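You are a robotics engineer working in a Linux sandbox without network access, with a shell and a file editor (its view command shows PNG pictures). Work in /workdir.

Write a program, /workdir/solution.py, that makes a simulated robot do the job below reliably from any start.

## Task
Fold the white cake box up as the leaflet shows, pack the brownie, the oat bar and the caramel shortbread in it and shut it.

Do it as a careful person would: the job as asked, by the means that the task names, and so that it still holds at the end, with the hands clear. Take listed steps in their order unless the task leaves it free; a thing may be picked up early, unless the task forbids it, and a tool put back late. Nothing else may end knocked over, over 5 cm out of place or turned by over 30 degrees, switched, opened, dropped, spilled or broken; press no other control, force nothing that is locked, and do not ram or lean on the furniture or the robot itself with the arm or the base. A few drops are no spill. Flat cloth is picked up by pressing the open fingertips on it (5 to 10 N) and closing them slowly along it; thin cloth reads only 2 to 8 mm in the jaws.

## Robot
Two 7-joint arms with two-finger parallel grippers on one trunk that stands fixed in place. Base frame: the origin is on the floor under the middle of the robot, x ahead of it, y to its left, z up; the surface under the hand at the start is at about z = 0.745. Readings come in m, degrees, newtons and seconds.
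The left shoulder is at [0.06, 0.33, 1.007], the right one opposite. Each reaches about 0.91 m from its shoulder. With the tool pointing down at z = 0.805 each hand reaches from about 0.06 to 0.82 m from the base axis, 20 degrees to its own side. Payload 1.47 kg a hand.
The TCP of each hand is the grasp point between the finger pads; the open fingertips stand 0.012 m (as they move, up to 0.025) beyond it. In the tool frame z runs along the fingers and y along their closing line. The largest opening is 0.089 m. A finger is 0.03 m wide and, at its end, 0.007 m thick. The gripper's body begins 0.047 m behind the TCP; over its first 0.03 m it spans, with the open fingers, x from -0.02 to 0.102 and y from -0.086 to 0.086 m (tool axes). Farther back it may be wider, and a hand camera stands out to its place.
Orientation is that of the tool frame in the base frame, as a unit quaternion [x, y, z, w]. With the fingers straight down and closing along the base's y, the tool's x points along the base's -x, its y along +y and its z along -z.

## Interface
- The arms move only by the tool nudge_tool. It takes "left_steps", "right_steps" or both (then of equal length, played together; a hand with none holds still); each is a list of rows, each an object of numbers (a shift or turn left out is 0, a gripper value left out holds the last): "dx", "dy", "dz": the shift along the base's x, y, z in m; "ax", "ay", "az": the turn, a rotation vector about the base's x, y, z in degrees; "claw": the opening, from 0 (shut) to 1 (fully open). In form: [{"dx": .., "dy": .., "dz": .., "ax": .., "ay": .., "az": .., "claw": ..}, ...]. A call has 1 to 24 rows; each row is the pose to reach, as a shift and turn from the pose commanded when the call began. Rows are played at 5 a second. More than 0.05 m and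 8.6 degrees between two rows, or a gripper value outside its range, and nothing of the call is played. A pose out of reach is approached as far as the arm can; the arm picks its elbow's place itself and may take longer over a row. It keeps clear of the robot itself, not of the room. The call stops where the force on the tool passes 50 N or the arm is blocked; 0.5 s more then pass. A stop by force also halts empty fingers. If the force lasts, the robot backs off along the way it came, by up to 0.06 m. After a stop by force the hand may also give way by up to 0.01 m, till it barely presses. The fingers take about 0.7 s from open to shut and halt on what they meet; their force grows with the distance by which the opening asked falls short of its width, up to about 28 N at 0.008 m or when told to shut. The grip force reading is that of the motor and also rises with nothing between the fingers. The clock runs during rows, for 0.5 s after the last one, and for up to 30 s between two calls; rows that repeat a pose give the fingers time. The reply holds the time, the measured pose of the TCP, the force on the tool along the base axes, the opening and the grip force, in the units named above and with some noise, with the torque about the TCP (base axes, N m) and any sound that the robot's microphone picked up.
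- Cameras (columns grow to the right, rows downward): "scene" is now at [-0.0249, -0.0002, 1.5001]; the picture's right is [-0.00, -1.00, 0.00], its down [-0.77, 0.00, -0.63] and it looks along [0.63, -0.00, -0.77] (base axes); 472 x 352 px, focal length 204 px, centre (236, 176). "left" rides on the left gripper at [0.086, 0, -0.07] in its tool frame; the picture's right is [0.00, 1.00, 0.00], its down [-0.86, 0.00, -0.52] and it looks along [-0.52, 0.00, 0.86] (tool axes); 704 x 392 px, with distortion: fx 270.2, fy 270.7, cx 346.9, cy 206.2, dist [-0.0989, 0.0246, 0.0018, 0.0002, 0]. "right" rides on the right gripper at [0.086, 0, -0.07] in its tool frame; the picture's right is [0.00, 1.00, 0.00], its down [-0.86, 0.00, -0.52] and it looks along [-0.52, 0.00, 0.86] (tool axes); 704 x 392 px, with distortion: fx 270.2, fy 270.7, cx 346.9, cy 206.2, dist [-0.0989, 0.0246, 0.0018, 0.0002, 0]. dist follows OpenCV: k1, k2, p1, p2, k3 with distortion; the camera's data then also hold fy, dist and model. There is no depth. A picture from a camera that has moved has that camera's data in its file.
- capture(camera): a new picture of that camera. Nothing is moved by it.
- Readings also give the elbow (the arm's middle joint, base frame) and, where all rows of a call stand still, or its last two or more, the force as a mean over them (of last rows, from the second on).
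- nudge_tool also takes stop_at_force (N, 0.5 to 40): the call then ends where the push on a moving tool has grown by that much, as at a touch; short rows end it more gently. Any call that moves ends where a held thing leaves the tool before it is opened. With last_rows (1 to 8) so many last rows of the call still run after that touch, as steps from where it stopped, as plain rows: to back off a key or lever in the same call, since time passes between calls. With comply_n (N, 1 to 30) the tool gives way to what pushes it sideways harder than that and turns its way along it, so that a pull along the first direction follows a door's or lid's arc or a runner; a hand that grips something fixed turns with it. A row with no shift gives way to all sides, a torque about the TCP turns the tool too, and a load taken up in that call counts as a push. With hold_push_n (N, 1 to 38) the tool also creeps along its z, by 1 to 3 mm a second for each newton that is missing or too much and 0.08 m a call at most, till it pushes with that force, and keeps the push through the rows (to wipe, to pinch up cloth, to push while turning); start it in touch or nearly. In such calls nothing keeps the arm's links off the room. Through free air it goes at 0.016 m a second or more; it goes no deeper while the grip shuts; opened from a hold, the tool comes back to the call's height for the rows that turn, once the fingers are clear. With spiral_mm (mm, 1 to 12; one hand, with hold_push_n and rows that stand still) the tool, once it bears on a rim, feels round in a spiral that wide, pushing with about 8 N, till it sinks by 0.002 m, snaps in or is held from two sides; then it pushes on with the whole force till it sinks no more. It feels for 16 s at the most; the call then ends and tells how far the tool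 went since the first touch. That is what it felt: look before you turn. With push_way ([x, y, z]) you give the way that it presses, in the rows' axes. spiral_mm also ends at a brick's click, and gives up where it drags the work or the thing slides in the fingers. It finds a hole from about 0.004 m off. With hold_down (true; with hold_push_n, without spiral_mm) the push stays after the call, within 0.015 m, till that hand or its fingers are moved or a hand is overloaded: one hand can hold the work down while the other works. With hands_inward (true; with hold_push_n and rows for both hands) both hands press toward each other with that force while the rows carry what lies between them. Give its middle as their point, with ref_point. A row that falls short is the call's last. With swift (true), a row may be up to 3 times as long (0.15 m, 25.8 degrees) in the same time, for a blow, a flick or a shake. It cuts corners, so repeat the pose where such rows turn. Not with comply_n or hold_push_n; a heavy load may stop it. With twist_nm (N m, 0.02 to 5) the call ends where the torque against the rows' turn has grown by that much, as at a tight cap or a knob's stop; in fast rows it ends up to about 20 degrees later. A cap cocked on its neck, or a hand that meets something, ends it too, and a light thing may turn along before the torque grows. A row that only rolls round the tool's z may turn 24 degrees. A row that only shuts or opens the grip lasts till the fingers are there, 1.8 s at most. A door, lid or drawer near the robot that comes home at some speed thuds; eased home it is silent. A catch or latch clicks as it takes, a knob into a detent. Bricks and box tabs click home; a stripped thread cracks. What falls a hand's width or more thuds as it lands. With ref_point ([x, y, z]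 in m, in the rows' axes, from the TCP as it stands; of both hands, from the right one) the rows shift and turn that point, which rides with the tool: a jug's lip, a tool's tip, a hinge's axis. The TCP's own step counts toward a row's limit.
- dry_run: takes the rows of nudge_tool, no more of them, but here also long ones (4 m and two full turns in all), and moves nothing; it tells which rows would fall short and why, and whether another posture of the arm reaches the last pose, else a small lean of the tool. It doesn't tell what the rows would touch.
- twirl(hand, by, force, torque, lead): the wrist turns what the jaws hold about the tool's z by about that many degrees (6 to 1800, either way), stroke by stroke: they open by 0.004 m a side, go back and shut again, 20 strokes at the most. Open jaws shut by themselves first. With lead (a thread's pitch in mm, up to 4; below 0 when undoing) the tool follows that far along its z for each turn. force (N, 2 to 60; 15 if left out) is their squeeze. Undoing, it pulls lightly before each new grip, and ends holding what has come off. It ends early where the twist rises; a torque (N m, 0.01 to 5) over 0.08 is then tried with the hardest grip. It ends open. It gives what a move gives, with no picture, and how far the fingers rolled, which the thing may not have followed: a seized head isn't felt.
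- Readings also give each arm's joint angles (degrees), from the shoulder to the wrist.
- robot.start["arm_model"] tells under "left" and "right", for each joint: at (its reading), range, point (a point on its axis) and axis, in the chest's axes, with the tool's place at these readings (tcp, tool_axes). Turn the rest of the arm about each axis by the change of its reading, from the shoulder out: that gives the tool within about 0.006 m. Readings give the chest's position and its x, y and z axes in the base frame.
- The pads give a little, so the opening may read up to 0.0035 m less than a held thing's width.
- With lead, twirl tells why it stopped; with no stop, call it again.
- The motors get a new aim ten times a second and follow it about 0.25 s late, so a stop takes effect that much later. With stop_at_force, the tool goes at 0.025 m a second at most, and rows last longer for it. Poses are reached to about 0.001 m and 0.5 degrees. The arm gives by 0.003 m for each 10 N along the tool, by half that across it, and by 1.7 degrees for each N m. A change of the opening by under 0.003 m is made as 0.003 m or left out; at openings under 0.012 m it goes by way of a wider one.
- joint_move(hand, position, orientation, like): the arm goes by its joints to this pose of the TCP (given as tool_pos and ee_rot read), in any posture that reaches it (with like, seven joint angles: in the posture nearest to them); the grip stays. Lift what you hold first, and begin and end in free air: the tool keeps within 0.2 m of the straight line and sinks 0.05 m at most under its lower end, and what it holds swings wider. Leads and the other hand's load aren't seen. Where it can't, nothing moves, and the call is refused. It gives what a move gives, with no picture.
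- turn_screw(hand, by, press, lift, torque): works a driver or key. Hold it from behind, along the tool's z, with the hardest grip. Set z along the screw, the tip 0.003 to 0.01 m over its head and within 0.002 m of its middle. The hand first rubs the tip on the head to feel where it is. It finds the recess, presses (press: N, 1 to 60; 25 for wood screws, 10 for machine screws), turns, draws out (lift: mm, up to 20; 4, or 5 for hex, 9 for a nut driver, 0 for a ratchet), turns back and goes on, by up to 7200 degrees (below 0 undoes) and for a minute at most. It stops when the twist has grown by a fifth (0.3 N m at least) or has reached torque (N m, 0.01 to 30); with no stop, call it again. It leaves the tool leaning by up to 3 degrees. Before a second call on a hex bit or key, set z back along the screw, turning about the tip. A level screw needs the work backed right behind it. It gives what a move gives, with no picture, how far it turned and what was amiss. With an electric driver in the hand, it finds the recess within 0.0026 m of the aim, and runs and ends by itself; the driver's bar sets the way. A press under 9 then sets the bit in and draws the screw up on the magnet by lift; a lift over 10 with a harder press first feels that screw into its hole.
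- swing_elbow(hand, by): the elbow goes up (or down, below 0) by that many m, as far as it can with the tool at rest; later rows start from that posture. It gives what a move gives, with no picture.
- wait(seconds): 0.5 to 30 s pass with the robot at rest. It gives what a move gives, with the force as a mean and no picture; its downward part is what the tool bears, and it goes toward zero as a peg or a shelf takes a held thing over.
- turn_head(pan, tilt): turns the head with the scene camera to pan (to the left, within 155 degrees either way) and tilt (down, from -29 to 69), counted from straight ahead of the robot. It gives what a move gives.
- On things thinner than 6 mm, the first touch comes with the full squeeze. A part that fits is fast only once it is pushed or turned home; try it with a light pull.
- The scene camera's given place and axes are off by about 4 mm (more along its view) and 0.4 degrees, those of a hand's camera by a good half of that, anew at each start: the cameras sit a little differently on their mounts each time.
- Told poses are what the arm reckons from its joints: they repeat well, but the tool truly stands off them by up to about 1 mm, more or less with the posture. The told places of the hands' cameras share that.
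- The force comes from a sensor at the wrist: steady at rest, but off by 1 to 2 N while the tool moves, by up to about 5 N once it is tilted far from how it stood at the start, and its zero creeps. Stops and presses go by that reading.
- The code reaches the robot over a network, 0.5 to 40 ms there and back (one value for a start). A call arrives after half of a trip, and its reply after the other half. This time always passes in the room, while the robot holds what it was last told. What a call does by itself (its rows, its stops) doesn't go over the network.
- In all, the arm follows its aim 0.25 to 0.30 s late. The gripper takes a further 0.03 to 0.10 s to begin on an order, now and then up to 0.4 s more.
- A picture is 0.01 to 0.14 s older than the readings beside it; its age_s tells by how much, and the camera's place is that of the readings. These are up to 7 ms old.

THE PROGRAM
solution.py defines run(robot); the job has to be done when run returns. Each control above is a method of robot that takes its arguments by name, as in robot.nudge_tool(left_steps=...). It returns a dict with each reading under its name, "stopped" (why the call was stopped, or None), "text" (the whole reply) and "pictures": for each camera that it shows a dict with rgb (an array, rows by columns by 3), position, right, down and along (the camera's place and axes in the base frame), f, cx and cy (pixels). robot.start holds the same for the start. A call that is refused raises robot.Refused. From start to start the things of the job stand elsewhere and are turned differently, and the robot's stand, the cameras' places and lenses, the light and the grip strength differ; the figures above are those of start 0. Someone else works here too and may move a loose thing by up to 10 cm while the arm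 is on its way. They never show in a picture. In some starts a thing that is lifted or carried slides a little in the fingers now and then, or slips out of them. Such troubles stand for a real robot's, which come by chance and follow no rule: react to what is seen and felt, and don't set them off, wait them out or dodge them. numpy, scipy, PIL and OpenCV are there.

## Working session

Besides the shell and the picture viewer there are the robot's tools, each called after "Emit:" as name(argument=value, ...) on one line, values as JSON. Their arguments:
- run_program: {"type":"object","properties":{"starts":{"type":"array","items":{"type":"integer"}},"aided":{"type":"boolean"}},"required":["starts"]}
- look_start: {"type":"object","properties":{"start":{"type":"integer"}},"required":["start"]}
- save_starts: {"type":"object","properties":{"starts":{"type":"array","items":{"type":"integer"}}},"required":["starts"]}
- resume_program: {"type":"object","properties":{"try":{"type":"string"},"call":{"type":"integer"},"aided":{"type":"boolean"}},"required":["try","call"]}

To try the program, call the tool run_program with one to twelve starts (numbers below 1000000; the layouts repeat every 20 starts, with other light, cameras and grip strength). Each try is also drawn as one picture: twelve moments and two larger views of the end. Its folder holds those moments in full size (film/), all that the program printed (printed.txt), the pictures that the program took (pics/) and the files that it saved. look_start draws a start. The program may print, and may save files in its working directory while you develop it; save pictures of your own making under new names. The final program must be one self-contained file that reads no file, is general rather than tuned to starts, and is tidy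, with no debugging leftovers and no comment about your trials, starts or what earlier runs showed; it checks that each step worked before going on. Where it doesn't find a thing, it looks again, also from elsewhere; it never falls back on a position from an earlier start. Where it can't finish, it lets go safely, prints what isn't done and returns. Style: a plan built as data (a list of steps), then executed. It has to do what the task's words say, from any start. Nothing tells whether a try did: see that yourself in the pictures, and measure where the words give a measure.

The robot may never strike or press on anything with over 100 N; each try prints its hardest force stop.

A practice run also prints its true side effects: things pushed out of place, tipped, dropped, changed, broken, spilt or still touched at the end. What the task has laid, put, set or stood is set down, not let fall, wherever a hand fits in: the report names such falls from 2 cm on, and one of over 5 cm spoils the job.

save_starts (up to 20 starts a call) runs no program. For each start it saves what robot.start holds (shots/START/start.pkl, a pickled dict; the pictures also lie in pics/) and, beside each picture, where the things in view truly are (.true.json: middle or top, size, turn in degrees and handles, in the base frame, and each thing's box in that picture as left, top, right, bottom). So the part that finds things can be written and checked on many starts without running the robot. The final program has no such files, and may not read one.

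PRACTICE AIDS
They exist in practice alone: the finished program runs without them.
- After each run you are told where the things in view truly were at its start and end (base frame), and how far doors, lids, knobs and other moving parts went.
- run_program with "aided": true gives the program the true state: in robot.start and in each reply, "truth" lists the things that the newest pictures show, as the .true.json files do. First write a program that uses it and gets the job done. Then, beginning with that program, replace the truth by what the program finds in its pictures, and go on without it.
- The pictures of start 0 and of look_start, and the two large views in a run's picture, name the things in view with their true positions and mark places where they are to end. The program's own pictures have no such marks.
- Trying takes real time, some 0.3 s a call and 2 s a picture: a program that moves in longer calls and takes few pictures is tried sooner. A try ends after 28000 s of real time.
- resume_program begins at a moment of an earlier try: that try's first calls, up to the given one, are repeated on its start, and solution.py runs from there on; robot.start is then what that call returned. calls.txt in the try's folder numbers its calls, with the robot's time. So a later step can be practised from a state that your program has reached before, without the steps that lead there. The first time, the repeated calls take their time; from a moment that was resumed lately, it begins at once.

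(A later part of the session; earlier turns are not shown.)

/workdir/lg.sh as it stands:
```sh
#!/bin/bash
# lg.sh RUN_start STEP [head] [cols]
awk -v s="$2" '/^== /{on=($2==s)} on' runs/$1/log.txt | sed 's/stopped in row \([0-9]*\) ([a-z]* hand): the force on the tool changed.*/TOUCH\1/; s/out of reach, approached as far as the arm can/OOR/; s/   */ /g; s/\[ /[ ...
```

```bash
cd /workdir; grep -H "passed its limit" runs/0[6-9]*/log.txt | grep -v '!!!!' | sed 's/; the commanded.*//; s/(the readings.*//; s/  */ /g' | cut -c1-250; grep -n " 2[01] " runs/088_start330/calls.txt | head -5 | cut -c1-400; sed -n 1,75p src/d_table.py
```

```text
runs/072_start107/log.txt: 21 33s L [-82.6 71.2 3.5] F[ 0.6 -0.6 1. ] w0.0/18 j7/-12 R [ -1.9 -144.9 3.5] F[ 0.3 -0.7 1.6] w0.0/18 j22/38 |[-31 -23 1] t0 stopped in row 1 (left hand): the force on the tool passed its limit at 50 N 
runs/078_start209/log.txt: 20 27s L [ 27. 153.6 3.5] F[ 0.3 -0.3 0.3] w0.0/20 j8/-10 R [ 24.6 -77.7 3.6] F[-0.5 0.8 1.6] w0.0/0 j29/28 |[24 34 1] t0 stopped in row 21 (right hand): the force on the tool passed its limit at 50 N 
runs/088_start330/log.txt: 21 38s L [ 14.3 340.6 3.4] F[-0.8 -0. 3.4] w0.0/0 j-9/-8 R [ -8.6 107.8 3.4] F[0.2 1.3 1.5] w0.0/23 j37/28 |[ 16 178 1] t0 stopped in row 21 (left hand): the force on the tool passed its limit at 50 N 
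# ---------------------------------------------------------------- room on the table

class Table:
    """A map of the table: its near edge, how far each place is from other things, and its colour in the last view."""

    CELL, CORNER = 4.0, np.array([160.0, -520.0])

    def __init__(self, views, box):
        x, y = np.meshgrid(np.arange(200), np.arange(320), indexing="ij")
        cells = np.stack([x, y], -1) * self.CELL + self.CORNER
        points = np.dstack([cells, np.full(x.shape, TABLE)])
        card = np.zeros(x.shape, np.uint8)
        for panel in PANELS.values():
            outline = place(np.column_stack([panel.outline, np.zeros(len(panel.outline))]), *(box[k] for k in POSE))
            cv2.fillPoly(card, [self.cell(outline)[:, ::-1].astype(np.int32)], 1)
        seen, other = np.zeros((2, *x.shape))
        edges = []
        for view in views:
            shown, rgb = view.shows(points), view.sample(view.rgb, view.pixels(points))
            if (shown & (card > 0)).sum() < 200:
                continue
            red, _, blue = cv2.split(rgb / np.median(rgb[shown & (card > 0)], axis=0))
            wood = (blue < 0.78 * red) & (red > 0.2)
            self.colour = np.median(rgb[shown & wood], axis=0)
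            seen, other = seen + shown, other + (shown & ~wood)
            if view.eye[0] > 420:
                top = cv2.morphologyEx((shown & wood).astype(np.uint8), cv2.MORPH_OPEN, np.ones((3, 3)))
                first, column = top.argmax(0), np.arange(top.shape[1])
                edges += list(first[(first > 3) & shown[first - 3, column] & (card[first - 3, column] == 0)])
        if len(edges) < 20:
            raise Trouble("the table's edge is not in sight")
        self.edge = self.CORNER[0] + self.CELL * (np.median(edges) - 0.5)
        taken = (other > 0.45 * seen) & (cv2.dilate(card, np.ones((5, 5))) == 0) & (cells[..., 0] > self.edge + 25)
        taken = cv2.morphologyEx(taken.astype(np.uint8), cv2.MORPH_OPEN, np.ones((5, 5)))
        self.room = cv2.distanceTransform(1 - taken, cv2.DIST_L2, 5) * self.CELL

    def cell(self, points):
        return np.clip(np.rint((points[..., :2] - self.CORNER) / self.CELL).astype(int), 0, (199, 319))

    def crowding(self, footprint, pose):
        """How far a footprint in the box frame intrudes on a margin round the other things."""
        i, j = self.cell(place(footprint, *pose)).T
        return np.maximum(16 - self.room[i, j], 0).max()

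    def best_place(self, footprint):
        """The place nearest to the arms' liking at which the footprint is free and the base well on the table."""
        def cost(pose):
            near_side_at_edge = abs(pose[0] - 140 - self.edge) < 14
            return 50 * self.crowding(footprint, pose) + 60 * near_side_at_edge + np.hypot(pose[0] - 475, pose[1] - 150)

        return min(((x, y, 0.0) for x in np.arange(self.edge + 102, 600, 4) for y in np.arange(110, 300, 4)), key=cost)

    def way(self, start, goal):
        """Poses that slide the flat blank from start to goal clear of the other things."""
        def poses(via):
            corners = np.array([start, np.add(start, (*via, 0)), goal])
            return np.concatenate([np.linspace(a, b, 12)[1:] for a, b in zip(corners, corners[1:])])

        def cost(via):
            off_table = sum(max(self.edge + 30 - place(SLIDE_POINTS, *pose)[:, 0].min(), 0) for pose in poses(via))
            return 5 * (off_table + sum(self.crowding(FLAT_PRINT, pose) for pose in poses(via))) + np.hypot(*via)

        return poses(min(((dx, dy) for dx in range(-60, 61, 20) for dy in range(0, 101, 20)), key=cost))


def patch(x0, x1, y0, y1):
    return np.array([(x, y, 0) for x in np.linspace(x0, x1, 12) for y in np.linspace(y0, y1, 12)])


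SLIDE_POINTS = np.array([(0, 117, 0), (0, -117, 0)])
FLAT_PRINT = np.column_stack([RIM_POINT, np.zeros(len(RIM_POINT))])[RIM_CUT]
FOLDING_PRINT = np.vstack([FLAT_PRINT, patch(140, 222, -5, 45), patch(-10, 10, -232, -200)])
CLOSING_PRINT = np.vstack([patch(-100, 100, -125, 0), patch(-140, 165, 0, 380)])
```

```bash
cd /workdir; ls runs/088_start330; grep -rhoE "passed its limit at [0-9]+ N" runs/*/*.txt | sort | uniq -c; sed -n 19,23p runs/088_start330/calls.txt | cut -c1-200; ./lg.sh 088_start315 17 60 150 | head -32
```

```text
calls.txt
data.pkl
film
film.png
log.txt
pics
printed.txt
solution.py
states.pkl
     33 passed its limit at 50 N
      2 passed its limit at 52 N
19 27.4 s nudge_tool
20 32.8 s nudge_tool
21 37.5 s nudge_tool
22 40.4 s nudge_tool
23 43.4 s nudge_tool
== 17 pack the oat bar (after call 369)
 370 622s R [-40.3 25.2 134. ] F[-0.3 0.2 -0.5] w71.5/0 j59/54 |[1 1 1] t0
 371 625s R [100.6 -355.3 226.2] F[-0.6 0.4 -0.3] w88.3/0 j37/24 |[1 1 1] t0
 cake oat bar True [715. -250. 753. 36.] true [716. -251. 753. 36. 0.] True | [0. 0. 0. 1.]
 look [497.3 152.5 1.3] err [-0.4 -1.1 -0.1] 0.92 0.3s
 376 628s R [207.6 -407.8 85.8] F[-0.1 0.3 -0.2] w61.2/0 j17/-35 |[1 2 1] t0
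 cake oat bar True [717. -250. 753. 37.] true [716. -251. 753. 36. 0.] True | [1. 0. 0. 0.]
 378 630s R [209.3 -407.7 45.7] F[0.2 0.2 -0.4] w61.2/0 j17/-36 |[1 2 1] t0
 cake oat bar True [717. -250. 753. 36.] true [716. -251. 753. 36. 0.] True | [2. 1. 0. 0.]
 380 632s R [209.4 -407.2 16. ] F[-0.2 0.3 -0.3] w61.2/0 j17/-37 |[1 2 1] t0
 381 633s R [209.4 -407.2 13.8] F[-0.5 0.3 -0.2] w49.1/0 j17/-37 |[1 2 1] t0
 382 635s R [209.5 -407.2 13.5] F[-1.1 0.2 2. ] w44.0/4 j17/-37 |[1 2 1] t0
 383 637s R [210.3 -407.2 46.1] F[-0.2 0.5 -0.1] w42.4/0 j17/-36 |[1 2 1] t0 stopped in row 5 (right hand): the held thing left the tool; the commande
!!!! pack the oat bar: the oat bar has slipped out of the fingers
 384 639s R [209.8 -407.2 49.9] F[-0.4 0.2 -0.2] w62.4/0 j17/-36 |[1 2 1] t0
 385 642s R [209.7 -407.7 169. ] F[-0.1 0.4 -0.1] w62.0/0 j16/-35 |[1 2 1] t0
 look [497.1 152.2 1.3] err [-0.5 -1.3 -0.1] 0.97 0.5s
 389 643s R [210.1 -407.3 169.5] F[-0.1 0.5 -0.2] w62.4/0 j16/-35 |[1 2 1] t0
 390 645s R [100. -353.7 229.8] F[-0.1 0.2 -0.4] w88.3/0 j36/24 |[1 2 1] t0
 cake oat bar True [716. -250. 753. 36.] true [716. -250. 753. 37. 0.] True | [0. 0. 0. 0.]
 look [497.2 152.3 1.3] err [-0.5 -1.3 -0.2] 0.93 0.3s
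 395 647s R [209.2 -406.7 87.2] F[-0.3 0.4 0.4] w61.2/0 j15/-34 |[1 2 1] t0
 cake oat bar True [718. -250. 753. 37.] true [716. -250. 753. 37. 0.] True | [1. 0. 0. 0.]
 397 649s R [211. -406.6 48.1] F[0. 0.1 -0.3] w61.2/0 j16/-36 |[1 2 1] t0
 cake oat bar True [717. -250. 753. 37.] true [716. -250. 753. 37. 0.] True | [1. 1. 0. -1.]
 399 651s R [211.2 -406.9 18.1] F[-0.2 0.1 -0.1] w61.2/0 j16/-36 |[1 2 1] t0
 400 652s R [211.3 -406.9 16. ] F[-0.2 0.1 0. ] w49.1/0 j16/-36 |[1 2 1] t0
 401 654s R [211.3 -406.9 15.6] F[-0.4 0. -0.1] w43.3/3 j16/-36 |[1 2 1] t0 stopped in row 5 (right hand): the held thing left the tool; the commanded
 402 654s R [211.3 -406.9 15.6] F[-1. 0. 1.7] w43.3/3 j16/-36 |[1 2 1] t0
 403 656s R [211.6 -407.1 47.6] F[-0.2 0.4 -1.1] w43.3/3 j16/-36 |[1 2 1] t0
 404 658s R [94.8 -500.9 47.8] F[0.1 0.5 -0.5] w43.3/3 j13/-46 |[1 2 1] t0
 405 663s R [18.4 -159.8 74.7] F[-0.4 0.3 -1. ] w43.3/3 j48/28 |[1 2 1] t0
```

```bash
cd /workdir; ./lg.sh 088_start329 18 26 150; echo; ./lg.sh 088_start312 18 16 170
```

```text
== 18 pack the caramel shortbread (after call 401)
 402 671s R [19.9 -30.3 134. ] F[0.9 -0.6 0.6] w60.7/0 j61/36 |[0 1 1] t0
 403 674s R [111.8 -352.4 229.1] F[-0.1 -1. 0.1] w88.8/0 j58/24 |[0 1 1] t0
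 404 676s R [111.8 -352.7 229. ] F[0.3 -0.6 0.2] w88.8/0 j58/24 |[0 1 1] t0
 cake caramel shortbread True [697. -257. 753. 82.] true [697. -258. 753. -98. 0.] True
 look [497.3 153.9 -0.1] err [0.9 -0.6 0.1] 0.90 0.3s
 409 680s R [199.9 -410.6 87.4] F[0.6 -0.3 0.8] w57.1/0 j22/-84 |[-1 1 1] t0
 cake caramel shortbread True [697. -257. 753. 81.] true [697. -258. 753. -98. 0.] True
 411 681s R [200. -410.6 47.5] F[0.1 -0.7 0.9] w57.1/0 j22/-84 |[-1 1 1] t0
 cake caramel shortbread True [697. -258. 753. 81.] true [697. -258. 753. -98. 0.] True
 413 682s R [200.2 -410.8 17.7] F[0.4 -0.5 0.9] w57.1/0 j21/-84 |[-1 1 1] t0
 414 684s R [200.2 -410.8 15.9] F[0.2 -0.6 0.8] w45.9/0 j21/-84 |[-1 1 1] t0
 415 686s R [200.1 -410.7 15.5] F[0.5 -0.6 1. ] w41.6/7 j21/-84 |[-1 1 1] t0
 416 687s R [200.2 -410.8 16.1] F[0.7 -0.6 1.1] w46.5/0 j21/-84 |[-1 1 1] t0
 417 689s R [200.2 -410.9 15.5] F[0.5 -0.7 1. ] w41.9/1 j21/-84 |[-1 1 1] t0
 418 690s R [200.2 -410.8 15.9] F[0.4 -0.3 0.8] w45.5/0 j21/-84 |[-1 1 1] t0
 419 692s R [200.1 -410.9 15.2] F[0.4 -0.8 1. ] w40.3/0 j21/-84 |[-1 1 1] t0 stopped in row 5 (right hand): the held thing left the tool; the commande
 420 693s R [200.2 -410.9 15.3] F[0.3 -0.7 0.9] w40.3/0 j21/-84 |[-1 1 1] t0
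!!!! pack the caramel shortbread: the caramel shortbread is not felt between the fingers
 421 695s R [200.3 -411. 18.5] F[0.3 -0.2 0.6] w60.4/0 j21/-84 |[-1 1 1] t0
 422 698s R [200.2 -410.4 138.6] F[0.2 -1. 0.3] w60.4/0 j20/-82 |[-1 1 1] t0
 look [497.7 153.9 -0. ] err [1.3 -0.6 0.2] 0.94 0.5s
 426 699s R [199.2 -410.6 138.1] F[0.2 -0.6 0. ] w60.4/0 j20/-82 |[-2 1 1] t0
 427 702s R [107.4 -353.6 228. ] F[0.2 -0.7 0.3] w88.8/0 j54/24 |[-2 1 1] t0
 cake caramel shortbread True [697. -258. 753. 82.] true [697. -258. 753. -99. 0.] True
 look [497.2 153.9 -0.1] err [0.8 -0.6 0.1] 0.90 0.3s

== 18 pack the caramel shortbread (after call 425)
 426 695s R [18.6 -30.6 133.9] F[0. 0.1 0. ] w61.2/0 j61/42 |[1 1 1] t0
 427 698s R [156.6 -360.5 228.9] F[-0.6 0.2 0.2] w88.8/0 j45/24 |[1 1 1] t0
 cake caramel shortbread True [431. -199. 753. 171.] true [430. -198. 753. -10. 0.] True
 look [435.3 153.5 2.3] err [-0.4 -1.8 0.2] 0.94 0.3s
 432 700s R [-18.4 -351.5 87.6] F[0. 0.1 0.4] w58.0/0 j45/31 |[1 1 1] t0
 cake caramel shortbread True [430. -198. 753. 170.] true [430. -198. 753. -10. 0.] True
 434 702s R [-19.7 -351.6 47.5] F[-0.2 0. 0.4] w58.0/0 j45/29 |[1 1 1] t0
 cake caramel shortbread False [430. -198. 753. 170.] true [407. -260. 753. -8. 0.] True
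!!!! pack the caramel shortbread: the caramel shortbread is no longer there
 436 704s R [-19.7 -351.6 52.9] F[-0.1 -0.1 0.3] w78.0/0 j45/29 |[1 1 1] t0
 437 707s R [-19.1 -351. 173. ] F[-0.1 0.2 0.5] w78.0/0 j50/36 |[1 1 1] t0
 look [435.3 153.6 2.2] err [-0.4 -1.7 0.2] 0.87 0.5s
 441 708s R [-19.1 -351. 172.6] F[-0.1 0. 0.2] w78.0/0 j50/36 |[1 1 1] t0
 442 710s R [156.5 -360. 228.5] F[-0.2 0.1 0.4] w86.8/0 j46/24 |[1 1 1] t0
 cake caramel shortbread True [408. -266. 753. 171.] true [405. -264. 753. -8. 0.] True
```

```bash
cd /workdir && ls && wc -l src/* && cat mk.py
```

```text
cal.py
ck.py
cl.py
cl2.py
cl3.py
cl4.py
cl5.py
cl6.py
cl7.py
cl8.py
dev
ds.py
errs.py
geo.py
jt.py
kin.py
lg.sh
mg.py
mk.py
mock.py
pics
rect.py
runs
sd.py
shots
show.py
solution.py
src
st.py
start0
sub.py
t1.py
t10.py
t11.py
t12.py
t13.py
t14.py
t15.py
t2.py
t3.py
t4.py
t5.py
t6.py
t7.py
t8.py
t9.py
tools_sheet.py
top.py
view
vt.py
   55 src/a_head.py
   89 src/b_model.py
  217 src/c_vision.py
   75 src/d_table.py
   73 src/e_cakes.py
  196 src/f_arms.py
  119 src/g_job.py
  396 src/h_fold.py
  176 src/i_pack.py
   73 src/j_shut.py
   87 src/k_plan.py
 1556 total
"""mk.py MODE [stop=N] [from=RUNDIR:STEP] [tries=N]"""
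import sys,glob,pickle,base64
mode=sys.argv[1]; o=dict(a.split('=') for a in sys.argv[2:])
src=''.join(open(f).read() for f in sorted(glob.glob('src/*.py')))
if mode!='final':
    state=''
    if 'from' in o:
        d,k=o['from'].split(':'); d=glob.glob('runs/'+d)[0]; s=pickle.load(open(d+'/states.pkl','rb'))[int(k)]; state=base64.b64encode(s).decode()
        print('resume',d,'call',pickle.loads(s)['calls'])
    if 'tries' in o: src=src.replace('for slack in (0, 2, 4, 4, 4):','for slack in (0, 2, 4, 4, 4)[:%s]:'%o['tries'])
    src+=f'\nMODE={mode!r}; STOP={o.get("stop")}; STATE={state!r}\n'+open('dev/aid.py').read()
    if 'extra' in o: src+=open(o['extra']).read()
open('solution.py','w').write(src); compile(src,'s','exec'); print(len(src.split('\n')),'lines')
```

```bash
cd /workdir && cat src/a_head* src/b_model* src/c_vision*
```

```text
"""Fold the white cake box as its leaflet shows, pack three cakes in it and shut it.

Lengths are in mm and angles in degrees. Most places are given in the box frame: its origin is on
the table under the middle of the base, Y runs from the front wall to the lid (to the robot's left)
and X across the box, away from the robot.
"""
import re
from collections import namedtuple
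from contextlib import suppress
from itertools import product

import cv2
import numpy as np
from scipy.spatial.transform import Rotation
from scipy.special import softmax

TABLE = 745.0
UP = np.array([0.0, 0.0, 1.0])
HANDS = ("left", "right")


class Trouble(Exception):
    """A step went wrong in a way that the program cannot mend."""


def cs(angle):
    return np.array([np.cos(np.radians(angle)), np.sin(np.radians(angle))])


def unit(v):
    return v / np.linalg.norm(v, axis=-1, keepdims=True)


def turn(axis, angle):
    axis = np.eye(3)["xyz".index(axis)] if isinstance(axis, str) else axis
    return Rotation.from_rotvec(np.radians(angle) * axis)


def aim(along, camera):
    """Tool orientation with the fingers along one direction and the camera toward another."""
    z = unit(np.array(along, float))
    x = unit(camera - z * (z @ camera))
    return Rotation.from_matrix(np.column_stack([x, np.cross(z, x), z]))


def down(azimuth):
    return aim(-UP, np.r_[cs(azimuth), 0])


def place(points, x, y, yaw):
    """Base coordinates of points given in a frame that lies on the table at x, y, yaw."""
    c, s = cs(yaw)
    return np.asarray(points, float) @ np.array([[c, s, 0], [-s, c, 0], [0, 0, 1]]) + [x, y, TABLE]


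# ---------------------------------------------------------------- the box

CARD = 3.0
Panel = namedtuple("Panel", "parent hinge out outline")


def strip(y0, half0, y1, half1):
    return [(-half0, y0), (half0, y0), (half1, y1), (-half1, y1)]


def blank():
    """The panels as they lie flat: what each hangs on, its crease, its way outward, its outline."""
    panels = {
        "base": Panel(None, (0, 0), (0, 1), strip(-91.6, 86, 91.6, 86)),
        "front wall": Panel("base", (0, -91.6), (0, -1), strip(-91.6, 88, -142.7, 88)),
        "wall top": Panel("front wall", (0, -142.7), (0, -1), strip(-142.7, 84.2, -149.4, 84.2)),
        "inner wall": Panel("wall top", (0, -149.4), (0, -1), strip(-149.4, 84.2, -200.4, 81.2)),
        "back wall": Panel("base", (0, 91.6), (0, 1), strip(91.6, 87.1, 142.5, 87.1)),
        "lid": Panel("back wall", (0, 142.5), (0, 1), strip(142.5, 82, 315.7, 82)),
        "tuck": Panel("lid", (0, 315.7), (0, 1), strip(315.7, 78.2, 360, 66)),
    }
    side = [(86, -88.2), (138.2, -88.2), (138.2, 88.2), (86, 88.2)]
    wing = [(82, 149.3), (91, 151.2), (101, 159), (110, 168.3), (118.6, 182.5), (125.7, 197.2), (125.7, 293.8), (82, 310.8)]
    for sx, name in ((-1, "near"), (1, "far")):
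        panels[name + " side"] = Panel("base", (sx * 86, 0), (sx, 0), np.multiply(side, (sx, 1)))
        panels[name + " wing"] = Panel("lid", (sx * 82, 0), (sx, 0), np.multiply(wing, (sx, 1)))
        for sy, end, tip in ((-1, " front ear", 148.9), (1, " back ear", 147.4)):
            ear = [(90, 88.2), (136.4, 88.2), (136.4, 127.5), (125.6, tip), (90, tip)]
            panels[name + end] = Panel(name + " side", (0, sy * 88.2), (0, sy), np.multiply(ear, (sx, sy)))
    return {name: p._replace(outline=np.array(p.outline, float)) for name, p in panels.items()}


PANELS = blank()
POSE = ("x", "y", "yaw")
LOOSE = dict.fromkeys(POSE, 20)


def outward(outline):
    """Outward normals of a convex outline's edges."""
    normals = unit((np.roll(outline, -1, 0) - outline)[:, ::-1] * [1, -1])
    return normals * np.sign(((outline - outline.mean(0)) * normals).sum(1, keepdims=True))


def on_crease(point):
    return any(p.parent and abs((point - p.hinge) @ p.out) < 0.1
               and np.all(np.abs(point - np.clip(point, p.outline.min(0), p.outline.max(0))) < 2)
               for p in PANELS.values())


def rim(spacing=5.0):
    """Points along all panel edges: panel number, flat place, outward normal, whether cut."""
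    rows = []
    for number, panel in enumerate(PANELS.values()):
        for a, b, normal in zip(panel.outline, np.roll(panel.outline, -1, 0), outward(panel.outline)):
            count = int(np.linalg.norm(b - a) / spacing)
            for point in (a + (b - a) * (i + 1) / (count + 1) for i in range(count)):
                rows.append((number, *point, *normal, not on_crease(point)))
    rows = np.array(rows)
    return rows[:, 0].astype(int), rows[:, 1:3], rows[:, 3:5], rows[:, 5] > 0


RIM_PANEL, RIM_POINT, RIM_NORMAL, RIM_CUT = rim()


def panel_frames(box):
    """For each panel the 4 x 4 matrix that takes its flat place (z = 0 in mid card) to the base frame."""
    frames = {None: np.eye(4)}
    frames[None][:3, :3] = turn("z", box["yaw"]).as_matrix()
    frames[None][:3, 3] = box["x"], box["y"], TABLE + CARD / 2
    for name, panel in PANELS.items():
        fold, hinge = np.eye(4), np.r_[panel.hinge, 0]
        fold[:3, :3] = turn(np.array([panel.out[1], -panel.out[0], 0.0]), box.get(name, 0)).as_matrix()
        fold[:3, 3] = hinge - fold[:3, :3] @ hinge
        frames[name] = frames[panel.parent] @ fold
    return np.array([frames[name] for name in PANELS])


def first_hit(frames, eye, points):
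    """How far along the way from the eye to each point (1 at the point) a card face is met first."""
    nearest = np.full(len(points), np.inf)
    for frame, panel in zip(frames, PANELS.values()):
        start, ways = (eye - frame[:3, 3]) @ frame[:3, :3], (points - eye) @ frame[:3, :3]
        t = (np.sign(start[2]) * CARD / 2 - start[2]) / (ways[:, 2] + 1e-9)
        normals = outward(panel.outline)
        inside = ((start[:2] + t[:, None] * ways[:, :2]) @ normals.T <= (panel.outline * normals).sum(1)).all(1)
        nearest = np.where(inside & (t > 0), np.minimum(nearest, t), nearest)
    return nearest


# ---------------------------------------------------------------- pictures

MOUNT_PLAY = {"left": (0.7, 0.07), "right": (0.7, 0.07), "scene": (1.4, 0.14)}


class View:
    """One picture with its camera's geometry and the balls that cover the hands in it."""

    def __init__(self, name, picture, balls, mount):
        self.name, self.balls = name, balls
        self.rgb = picture["rgb"].astype(np.float32)
        red, _, blue = cv2.split(cv2.GaussianBlur(self.rgb, (0, 0), 0.7))
        self.card = np.dstack([np.log(blue + 25), np.log((blue + 25) / (red + 25))])
        self.told_eye = np.array(picture["position"]) * 1000
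        self.told_axes = np.array([picture[k] for k in ("right", "down", "along")])
        self.focal = np.array([picture["f"], picture.get("fy", picture["f"])])
        self.centre = np.array([picture["cx"], picture["cy"]]) - 0.5
        self.dist = picture.get("dist", np.zeros(5))
        self.mount(mount)

    def mount(self, error):
        """Allow for the camera's shift and turn on its mount, given in its own axes."""
        self.eye = self.told_eye + error[:3] @ self.told_axes
        self.axes = Rotation.from_rotvec(np.radians(error[3:])).as_matrix() @ self.told_axes

    def pixels(self, points):
        local = (points - self.eye) @ self.axes.T
        depth = np.maximum(local[..., 2], 1e-3)
        x, y = np.clip(local[..., 0] / depth, -2, 2), np.clip(local[..., 1] / depth, -2, 2)
        k1, k2, p1, p2, k3 = self.dist
        r2 = x * x + y * y
        gain = 1 + r2 * (k1 + r2 * (k2 + r2 * k3))
        bent = [x * gain + 2 * p1 * x * y + p2 * (r2 + 2 * x * x), y * gain + p1 * (r2 + 2 * y * y) + 2 * p2 * x * y]
        return np.stack(bent, -1) * self.focal + self.centre

    def shows(self, points, margin=4):
        """Which points lie in the picture and are not behind a hand."""
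        pixels = self.pixels(points)
        seen = ((pixels > margin) & (pixels < np.array(self.rgb.shape[1::-1]) - 1 - margin)).all(-1)
        ways = points - self.eye
        lengths = (ways * ways).sum(-1)
        for centre, radius in self.balls:
            to = centre - self.eye
            t = np.clip(ways @ to / lengths, 0, 1)
            seen &= to @ to - 2 * t * (ways @ to) + t * t * lengths > radius ** 2
        return seen

    def sample(self, image, pixels):
        """Image values at a grid of pixel positions."""
        return cv2.remap(image, pixels.astype(np.float32), None, cv2.INTER_LINEAR, borderMode=cv2.BORDER_REPLICATE)

    def whiteness(self):
        """About 1 on white card, about 0 on wood and on dark things."""
        rgb = cv2.GaussianBlur(self.rgb, (0, 0), 1.5)
        pale = (rgb[..., 2] / (rgb[..., 0] + 5) - 0.55) / 0.15
        bright = (rgb[..., 2] / np.percentile(rgb[..., 2], 98) - 0.35) / 0.2
        return np.clip(np.minimum(pale, bright), 0, 1)


def rim_points(frames, index, face):
    own = frames[RIM_PANEL[index]]
    flat = np.column_stack([RIM_POINT[index], face * CARD / 2, np.ones(len(index))])
    return np.einsum("nij,nj->ni", own, flat)[:, :3]


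class Edges:
    """The box's edges that a view should show: steps from white to darker, and brown cut edges on white."""

    def __init__(self, view, box):
        frames, every = panel_frames(box), np.arange(len(RIM_PANEL))
        own = frames[RIM_PANEL]
        toward = unit(view.eye - rim_points(frames, every, np.zeros(len(every))))
        face = np.sign((toward * own[:, :3, 2]).sum(1))
        points, backs = rim_points(frames, every, face), rim_points(frames, every, -face)
        out = np.einsum("nij,nj->ni", own[:, :3, :2], RIM_NORMAL)
        along = np.cross(own[:, :3, 2], out)
        across = unit(np.cross(along, toward))
        across *= np.sign((across * out).sum(1, keepdims=True))
        pixels = view.pixels(points)
        normal = unit((view.pixels(points + along) - pixels)[:, ::-1] * [1, -1] + 1e-9)
        scale = ((view.pixels(points + across) - pixels) * normal).sum(1)
        normal *= np.sign(scale)[:, None]
        scale = np.maximum(np.abs(scale), 0.05)
        stripe = ((view.pixels(backs) - pixels) * normal).sum(1)
        beyond = points + across * ((np.maximum(stripe, 0) + 2.5) / scale + 2 * ~RIM_CUT)[:, None]
        before, behind = (first_hit(frames, view.eye, p) for p in (points - across * 2 / scale[:, None], beyond))
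        on_white = np.isfinite(behind)
        keep = view.shows(points) & view.shows(beyond) & (first_hit(frames, view.eye, points - out * 0.3) > 0.995)
        keep &= np.isfinite(before) & (before > 0.98) & (np.abs((along * toward).sum(1)) < 0.9)
        keep &= np.where(on_white, RIM_CUT & (stripe > 1) & (behind > 0.995), RIM_CUT | (stripe < 0.5))
        self.view, self.index, self.face = view, every[keep], face[keep]
        self.pixels, self.stripe = pixels[keep], np.where(on_white, stripe, 0)[keep]
        self.normal, self.slack = normal[keep], np.hypot(1, scale * np.where(RIM_CUT, 0.35, 0.7))[keep]

    def strength(self, shifts):
        """How strongly the picture shows each edge at these shifts along its normal, in units of its slack."""
        if not len(self.index):
            return np.zeros((0, len(shifts)))

        def card(at):
            return self.view.sample(self.view.card, self.pixels[:, None] + self.normal[:, None] * at[..., None])

        shifts = shifts * self.slack[:, None]
        widen = np.where(self.stripe > 0, np.maximum(2 - self.stripe, 0) / 2, 0)[:, None]
        near, far = shifts - widen, shifts + self.stripe[:, None] + widen
        fall, rise = ((card(a) - card(b)).max(-1) for a, b in ((near - 1, near + 1), (far + 1, far - 1)))
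        return np.where(self.stripe[:, None] > 0, np.minimum(fall + rise, 3 * np.minimum(fall, rise)), fall)

    def offsets(self, reach):
        """The shift at which each edge is found within reach, and how sure that is (0 to 1)."""
        shifts = np.arange(-reach, reach + 0.1, 0.25)
        strength = self.strength(shifts)
        best = (np.minimum(strength, 0.3) + 0.3 * strength) * (1 - 0.4 * (shifts / reach) ** 2)
        best[:, 1:-1] *= (strength[:, 1:-1] >= strength[:, :-2]) & (strength[:, 1:-1] >= strength[:, 2:])
        peak = best[:, 1:-1].argmax(1) + 1
        rows = np.arange(len(peak))
        return shifts[peak], np.clip((strength[rows, peak] - 0.06) / 0.12, 0, 1) * (best[rows, peak] > 0)

    def support(self, reach):
        return np.clip((self.strength(np.arange(-reach, reach + 0.1, 0.5)).max(1, initial=0) - 0.06) / 0.12, 0, 1)

    def shifts(self, frames):
        """How far along their normals these edges lie when the panels have other frames."""
        return ((self.view.pixels(rim_points(frames, self.index, self.face)) - self.pixels) * self.normal).sum(1) / self.slack


def adjust(views, box, free, mounts=None, reaches=(10, 7, 5, 3, 2.5, 2.5)):
    """Fit entries of box to the views' edges (free tells how far each may be off); with mounts, the cameras too."""
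    cameras = sorted({v.name for v in views}) if mounts is not None else []
    start = np.r_[[box[k] for k in free], np.zeros(6 * len(cameras))]
    spread = np.concatenate([list(free.values())] + [np.repeat(MOUNT_PLAY[name], 3) for name in cameras])

    def apply(values):
        for i, name in enumerate(cameras):
            mounts[name] = values[len(free) + 6 * i:][:6]
            for view in views:
                if view.name == name:
                    view.mount(mounts[name])
        return {**box, **dict(zip(free, values))}

    values = np.concatenate([start[:len(free)]] + [mounts[name] for name in cameras])
    for reach in reaches:
        state = apply(values)
        edges = [Edges(view, state) for view in views]
        offset, sure = np.concatenate([e.offsets(reach) for e in edges], axis=1)
        nudged = (panel_frames(apply(values + 0.01 * d)) for d in np.eye(len(values)))
        slopes = np.column_stack([np.concatenate([e.shifts(frames) for e in edges]) / 0.01 for frames in nudged])
        step = np.zeros(len(values))
        for width in (reach, reach / 2, reach / 4, reach / 4):
            weighted = slopes.T * sure / (1 + ((offset - slopes @ step) / width) ** 2) ** 2
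            step = np.linalg.solve(weighted @ slopes + np.diag(1 / spread ** 2),
                                   weighted @ offset + (start - values) / spread ** 2)
        values = values + step
    return apply(values)


def support(views, box, panels=PANELS, reach=1.5):
    """For each edge point of these panels that the views should show, how well they bear it out (0 to 1)."""
    numbers = [list(PANELS).index(name) for name in panels]
    return np.concatenate([e.support(reach)[np.isin(RIM_PANEL[e.index], numbers)] for e in (Edges(view, box) for view in views)])


def merit(views, box, panels=PANELS, reach=1.5):
    return (support(views, box, panels, reach) - 0.4).sum()


def riders(name, others):
    """A panel and those that hang on it, short of the others."""
    return [name] + [rider for child, panel in PANELS.items() if panel.parent == name and child not in others
                     for rider in riders(child, others)]


def broad(folds):
    return [name for name in folds if np.ptp(PANELS[name].outline, axis=0).min() > 10]


def borne_out(views, box, folds=(), share=0.72):
    """Whether the views show this share of the box's edges, and each of these folds, as box has them."""
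    whole, *parts = (support(views, box, panels) for panels in [PANELS] + [riders(name, folds) for name in broad(folds)])
    return len(whole) > 100 and whole.mean() > share and all(part.sum() > 0.6 * len(part) - 3 for part in parts)


def fit(views, box, moved):
    """The box near this one that suits the views best. A lone or doubtful fold that has moved is sought at all angles."""
    free = {**{name: 0.5 for name in PANELS if abs(box[name]) > 3}, **dict.fromkeys(moved, 3), **LOOSE}
    best = rival = adjust(views, box, free)
    if not moved or len(moved) > 1 and borne_out(views, best, moved):
        return best
    for name in broad(moved):
        rival = max(({**rival, name: angle} for angle in np.arange(-60, 101, 3.0)),
                    key=lambda state: merit(views, state, riders(name, moved), 3) - 0.03 * abs(state[name] - box[name]))
    return max(best, adjust(views, rival, free), key=lambda state: merit(views, state))


def search(views, box, shift, swing, step=12.0):
    """The rough poses, best first, within shift and swing of box that put it on white and a margin off it."""
    moves = np.arange(-shift, shift + 1, step)
    grid = np.stack(np.meshgrid(moves, moves, [0]), -1).reshape(-1, 1, 3)
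    yaws = np.arange(-swing, swing + 1, step / 2.5)
    scores = np.zeros((len(yaws), len(grid)))
    frames, middle = panel_frames(box), np.array([box["x"], box["y"], 0])
    for view in views:
        index = np.arange(0, len(RIM_PANEL), 8)
        points = rim_points(frames, index, np.zeros(len(index)))
        out = np.einsum("nij,nj->ni", frames[RIM_PANEL[index], :3, :2], RIM_NORMAL[index]) * step
        outline = ~np.isfinite(first_hit(frames, view.eye, points + out))
        white = view.whiteness()
        for row, yaw in zip(scores, yaws):
            inner, outer = (turn("z", yaw).apply(p[outline] - middle) + middle + grid for p in (points - out, points + out))
            contrast = view.sample(white, view.pixels(inner)) - view.sample(white, view.pixels(outer))
            pixels = view.pixels(outer)
            row += (contrast * ((pixels > 0) & (pixels < white.shape[::-1])).all(-1)).sum(1)
    best = np.argsort(-scores.max(1))[:3]
    return [{**box, "x": box["x"] + dx, "y": box["y"] + dy, "yaw": box["yaw"] + yaws[i]}
            for i in best for dx, dy, _ in [grid[scores[i].argmax(), 0]]]
```

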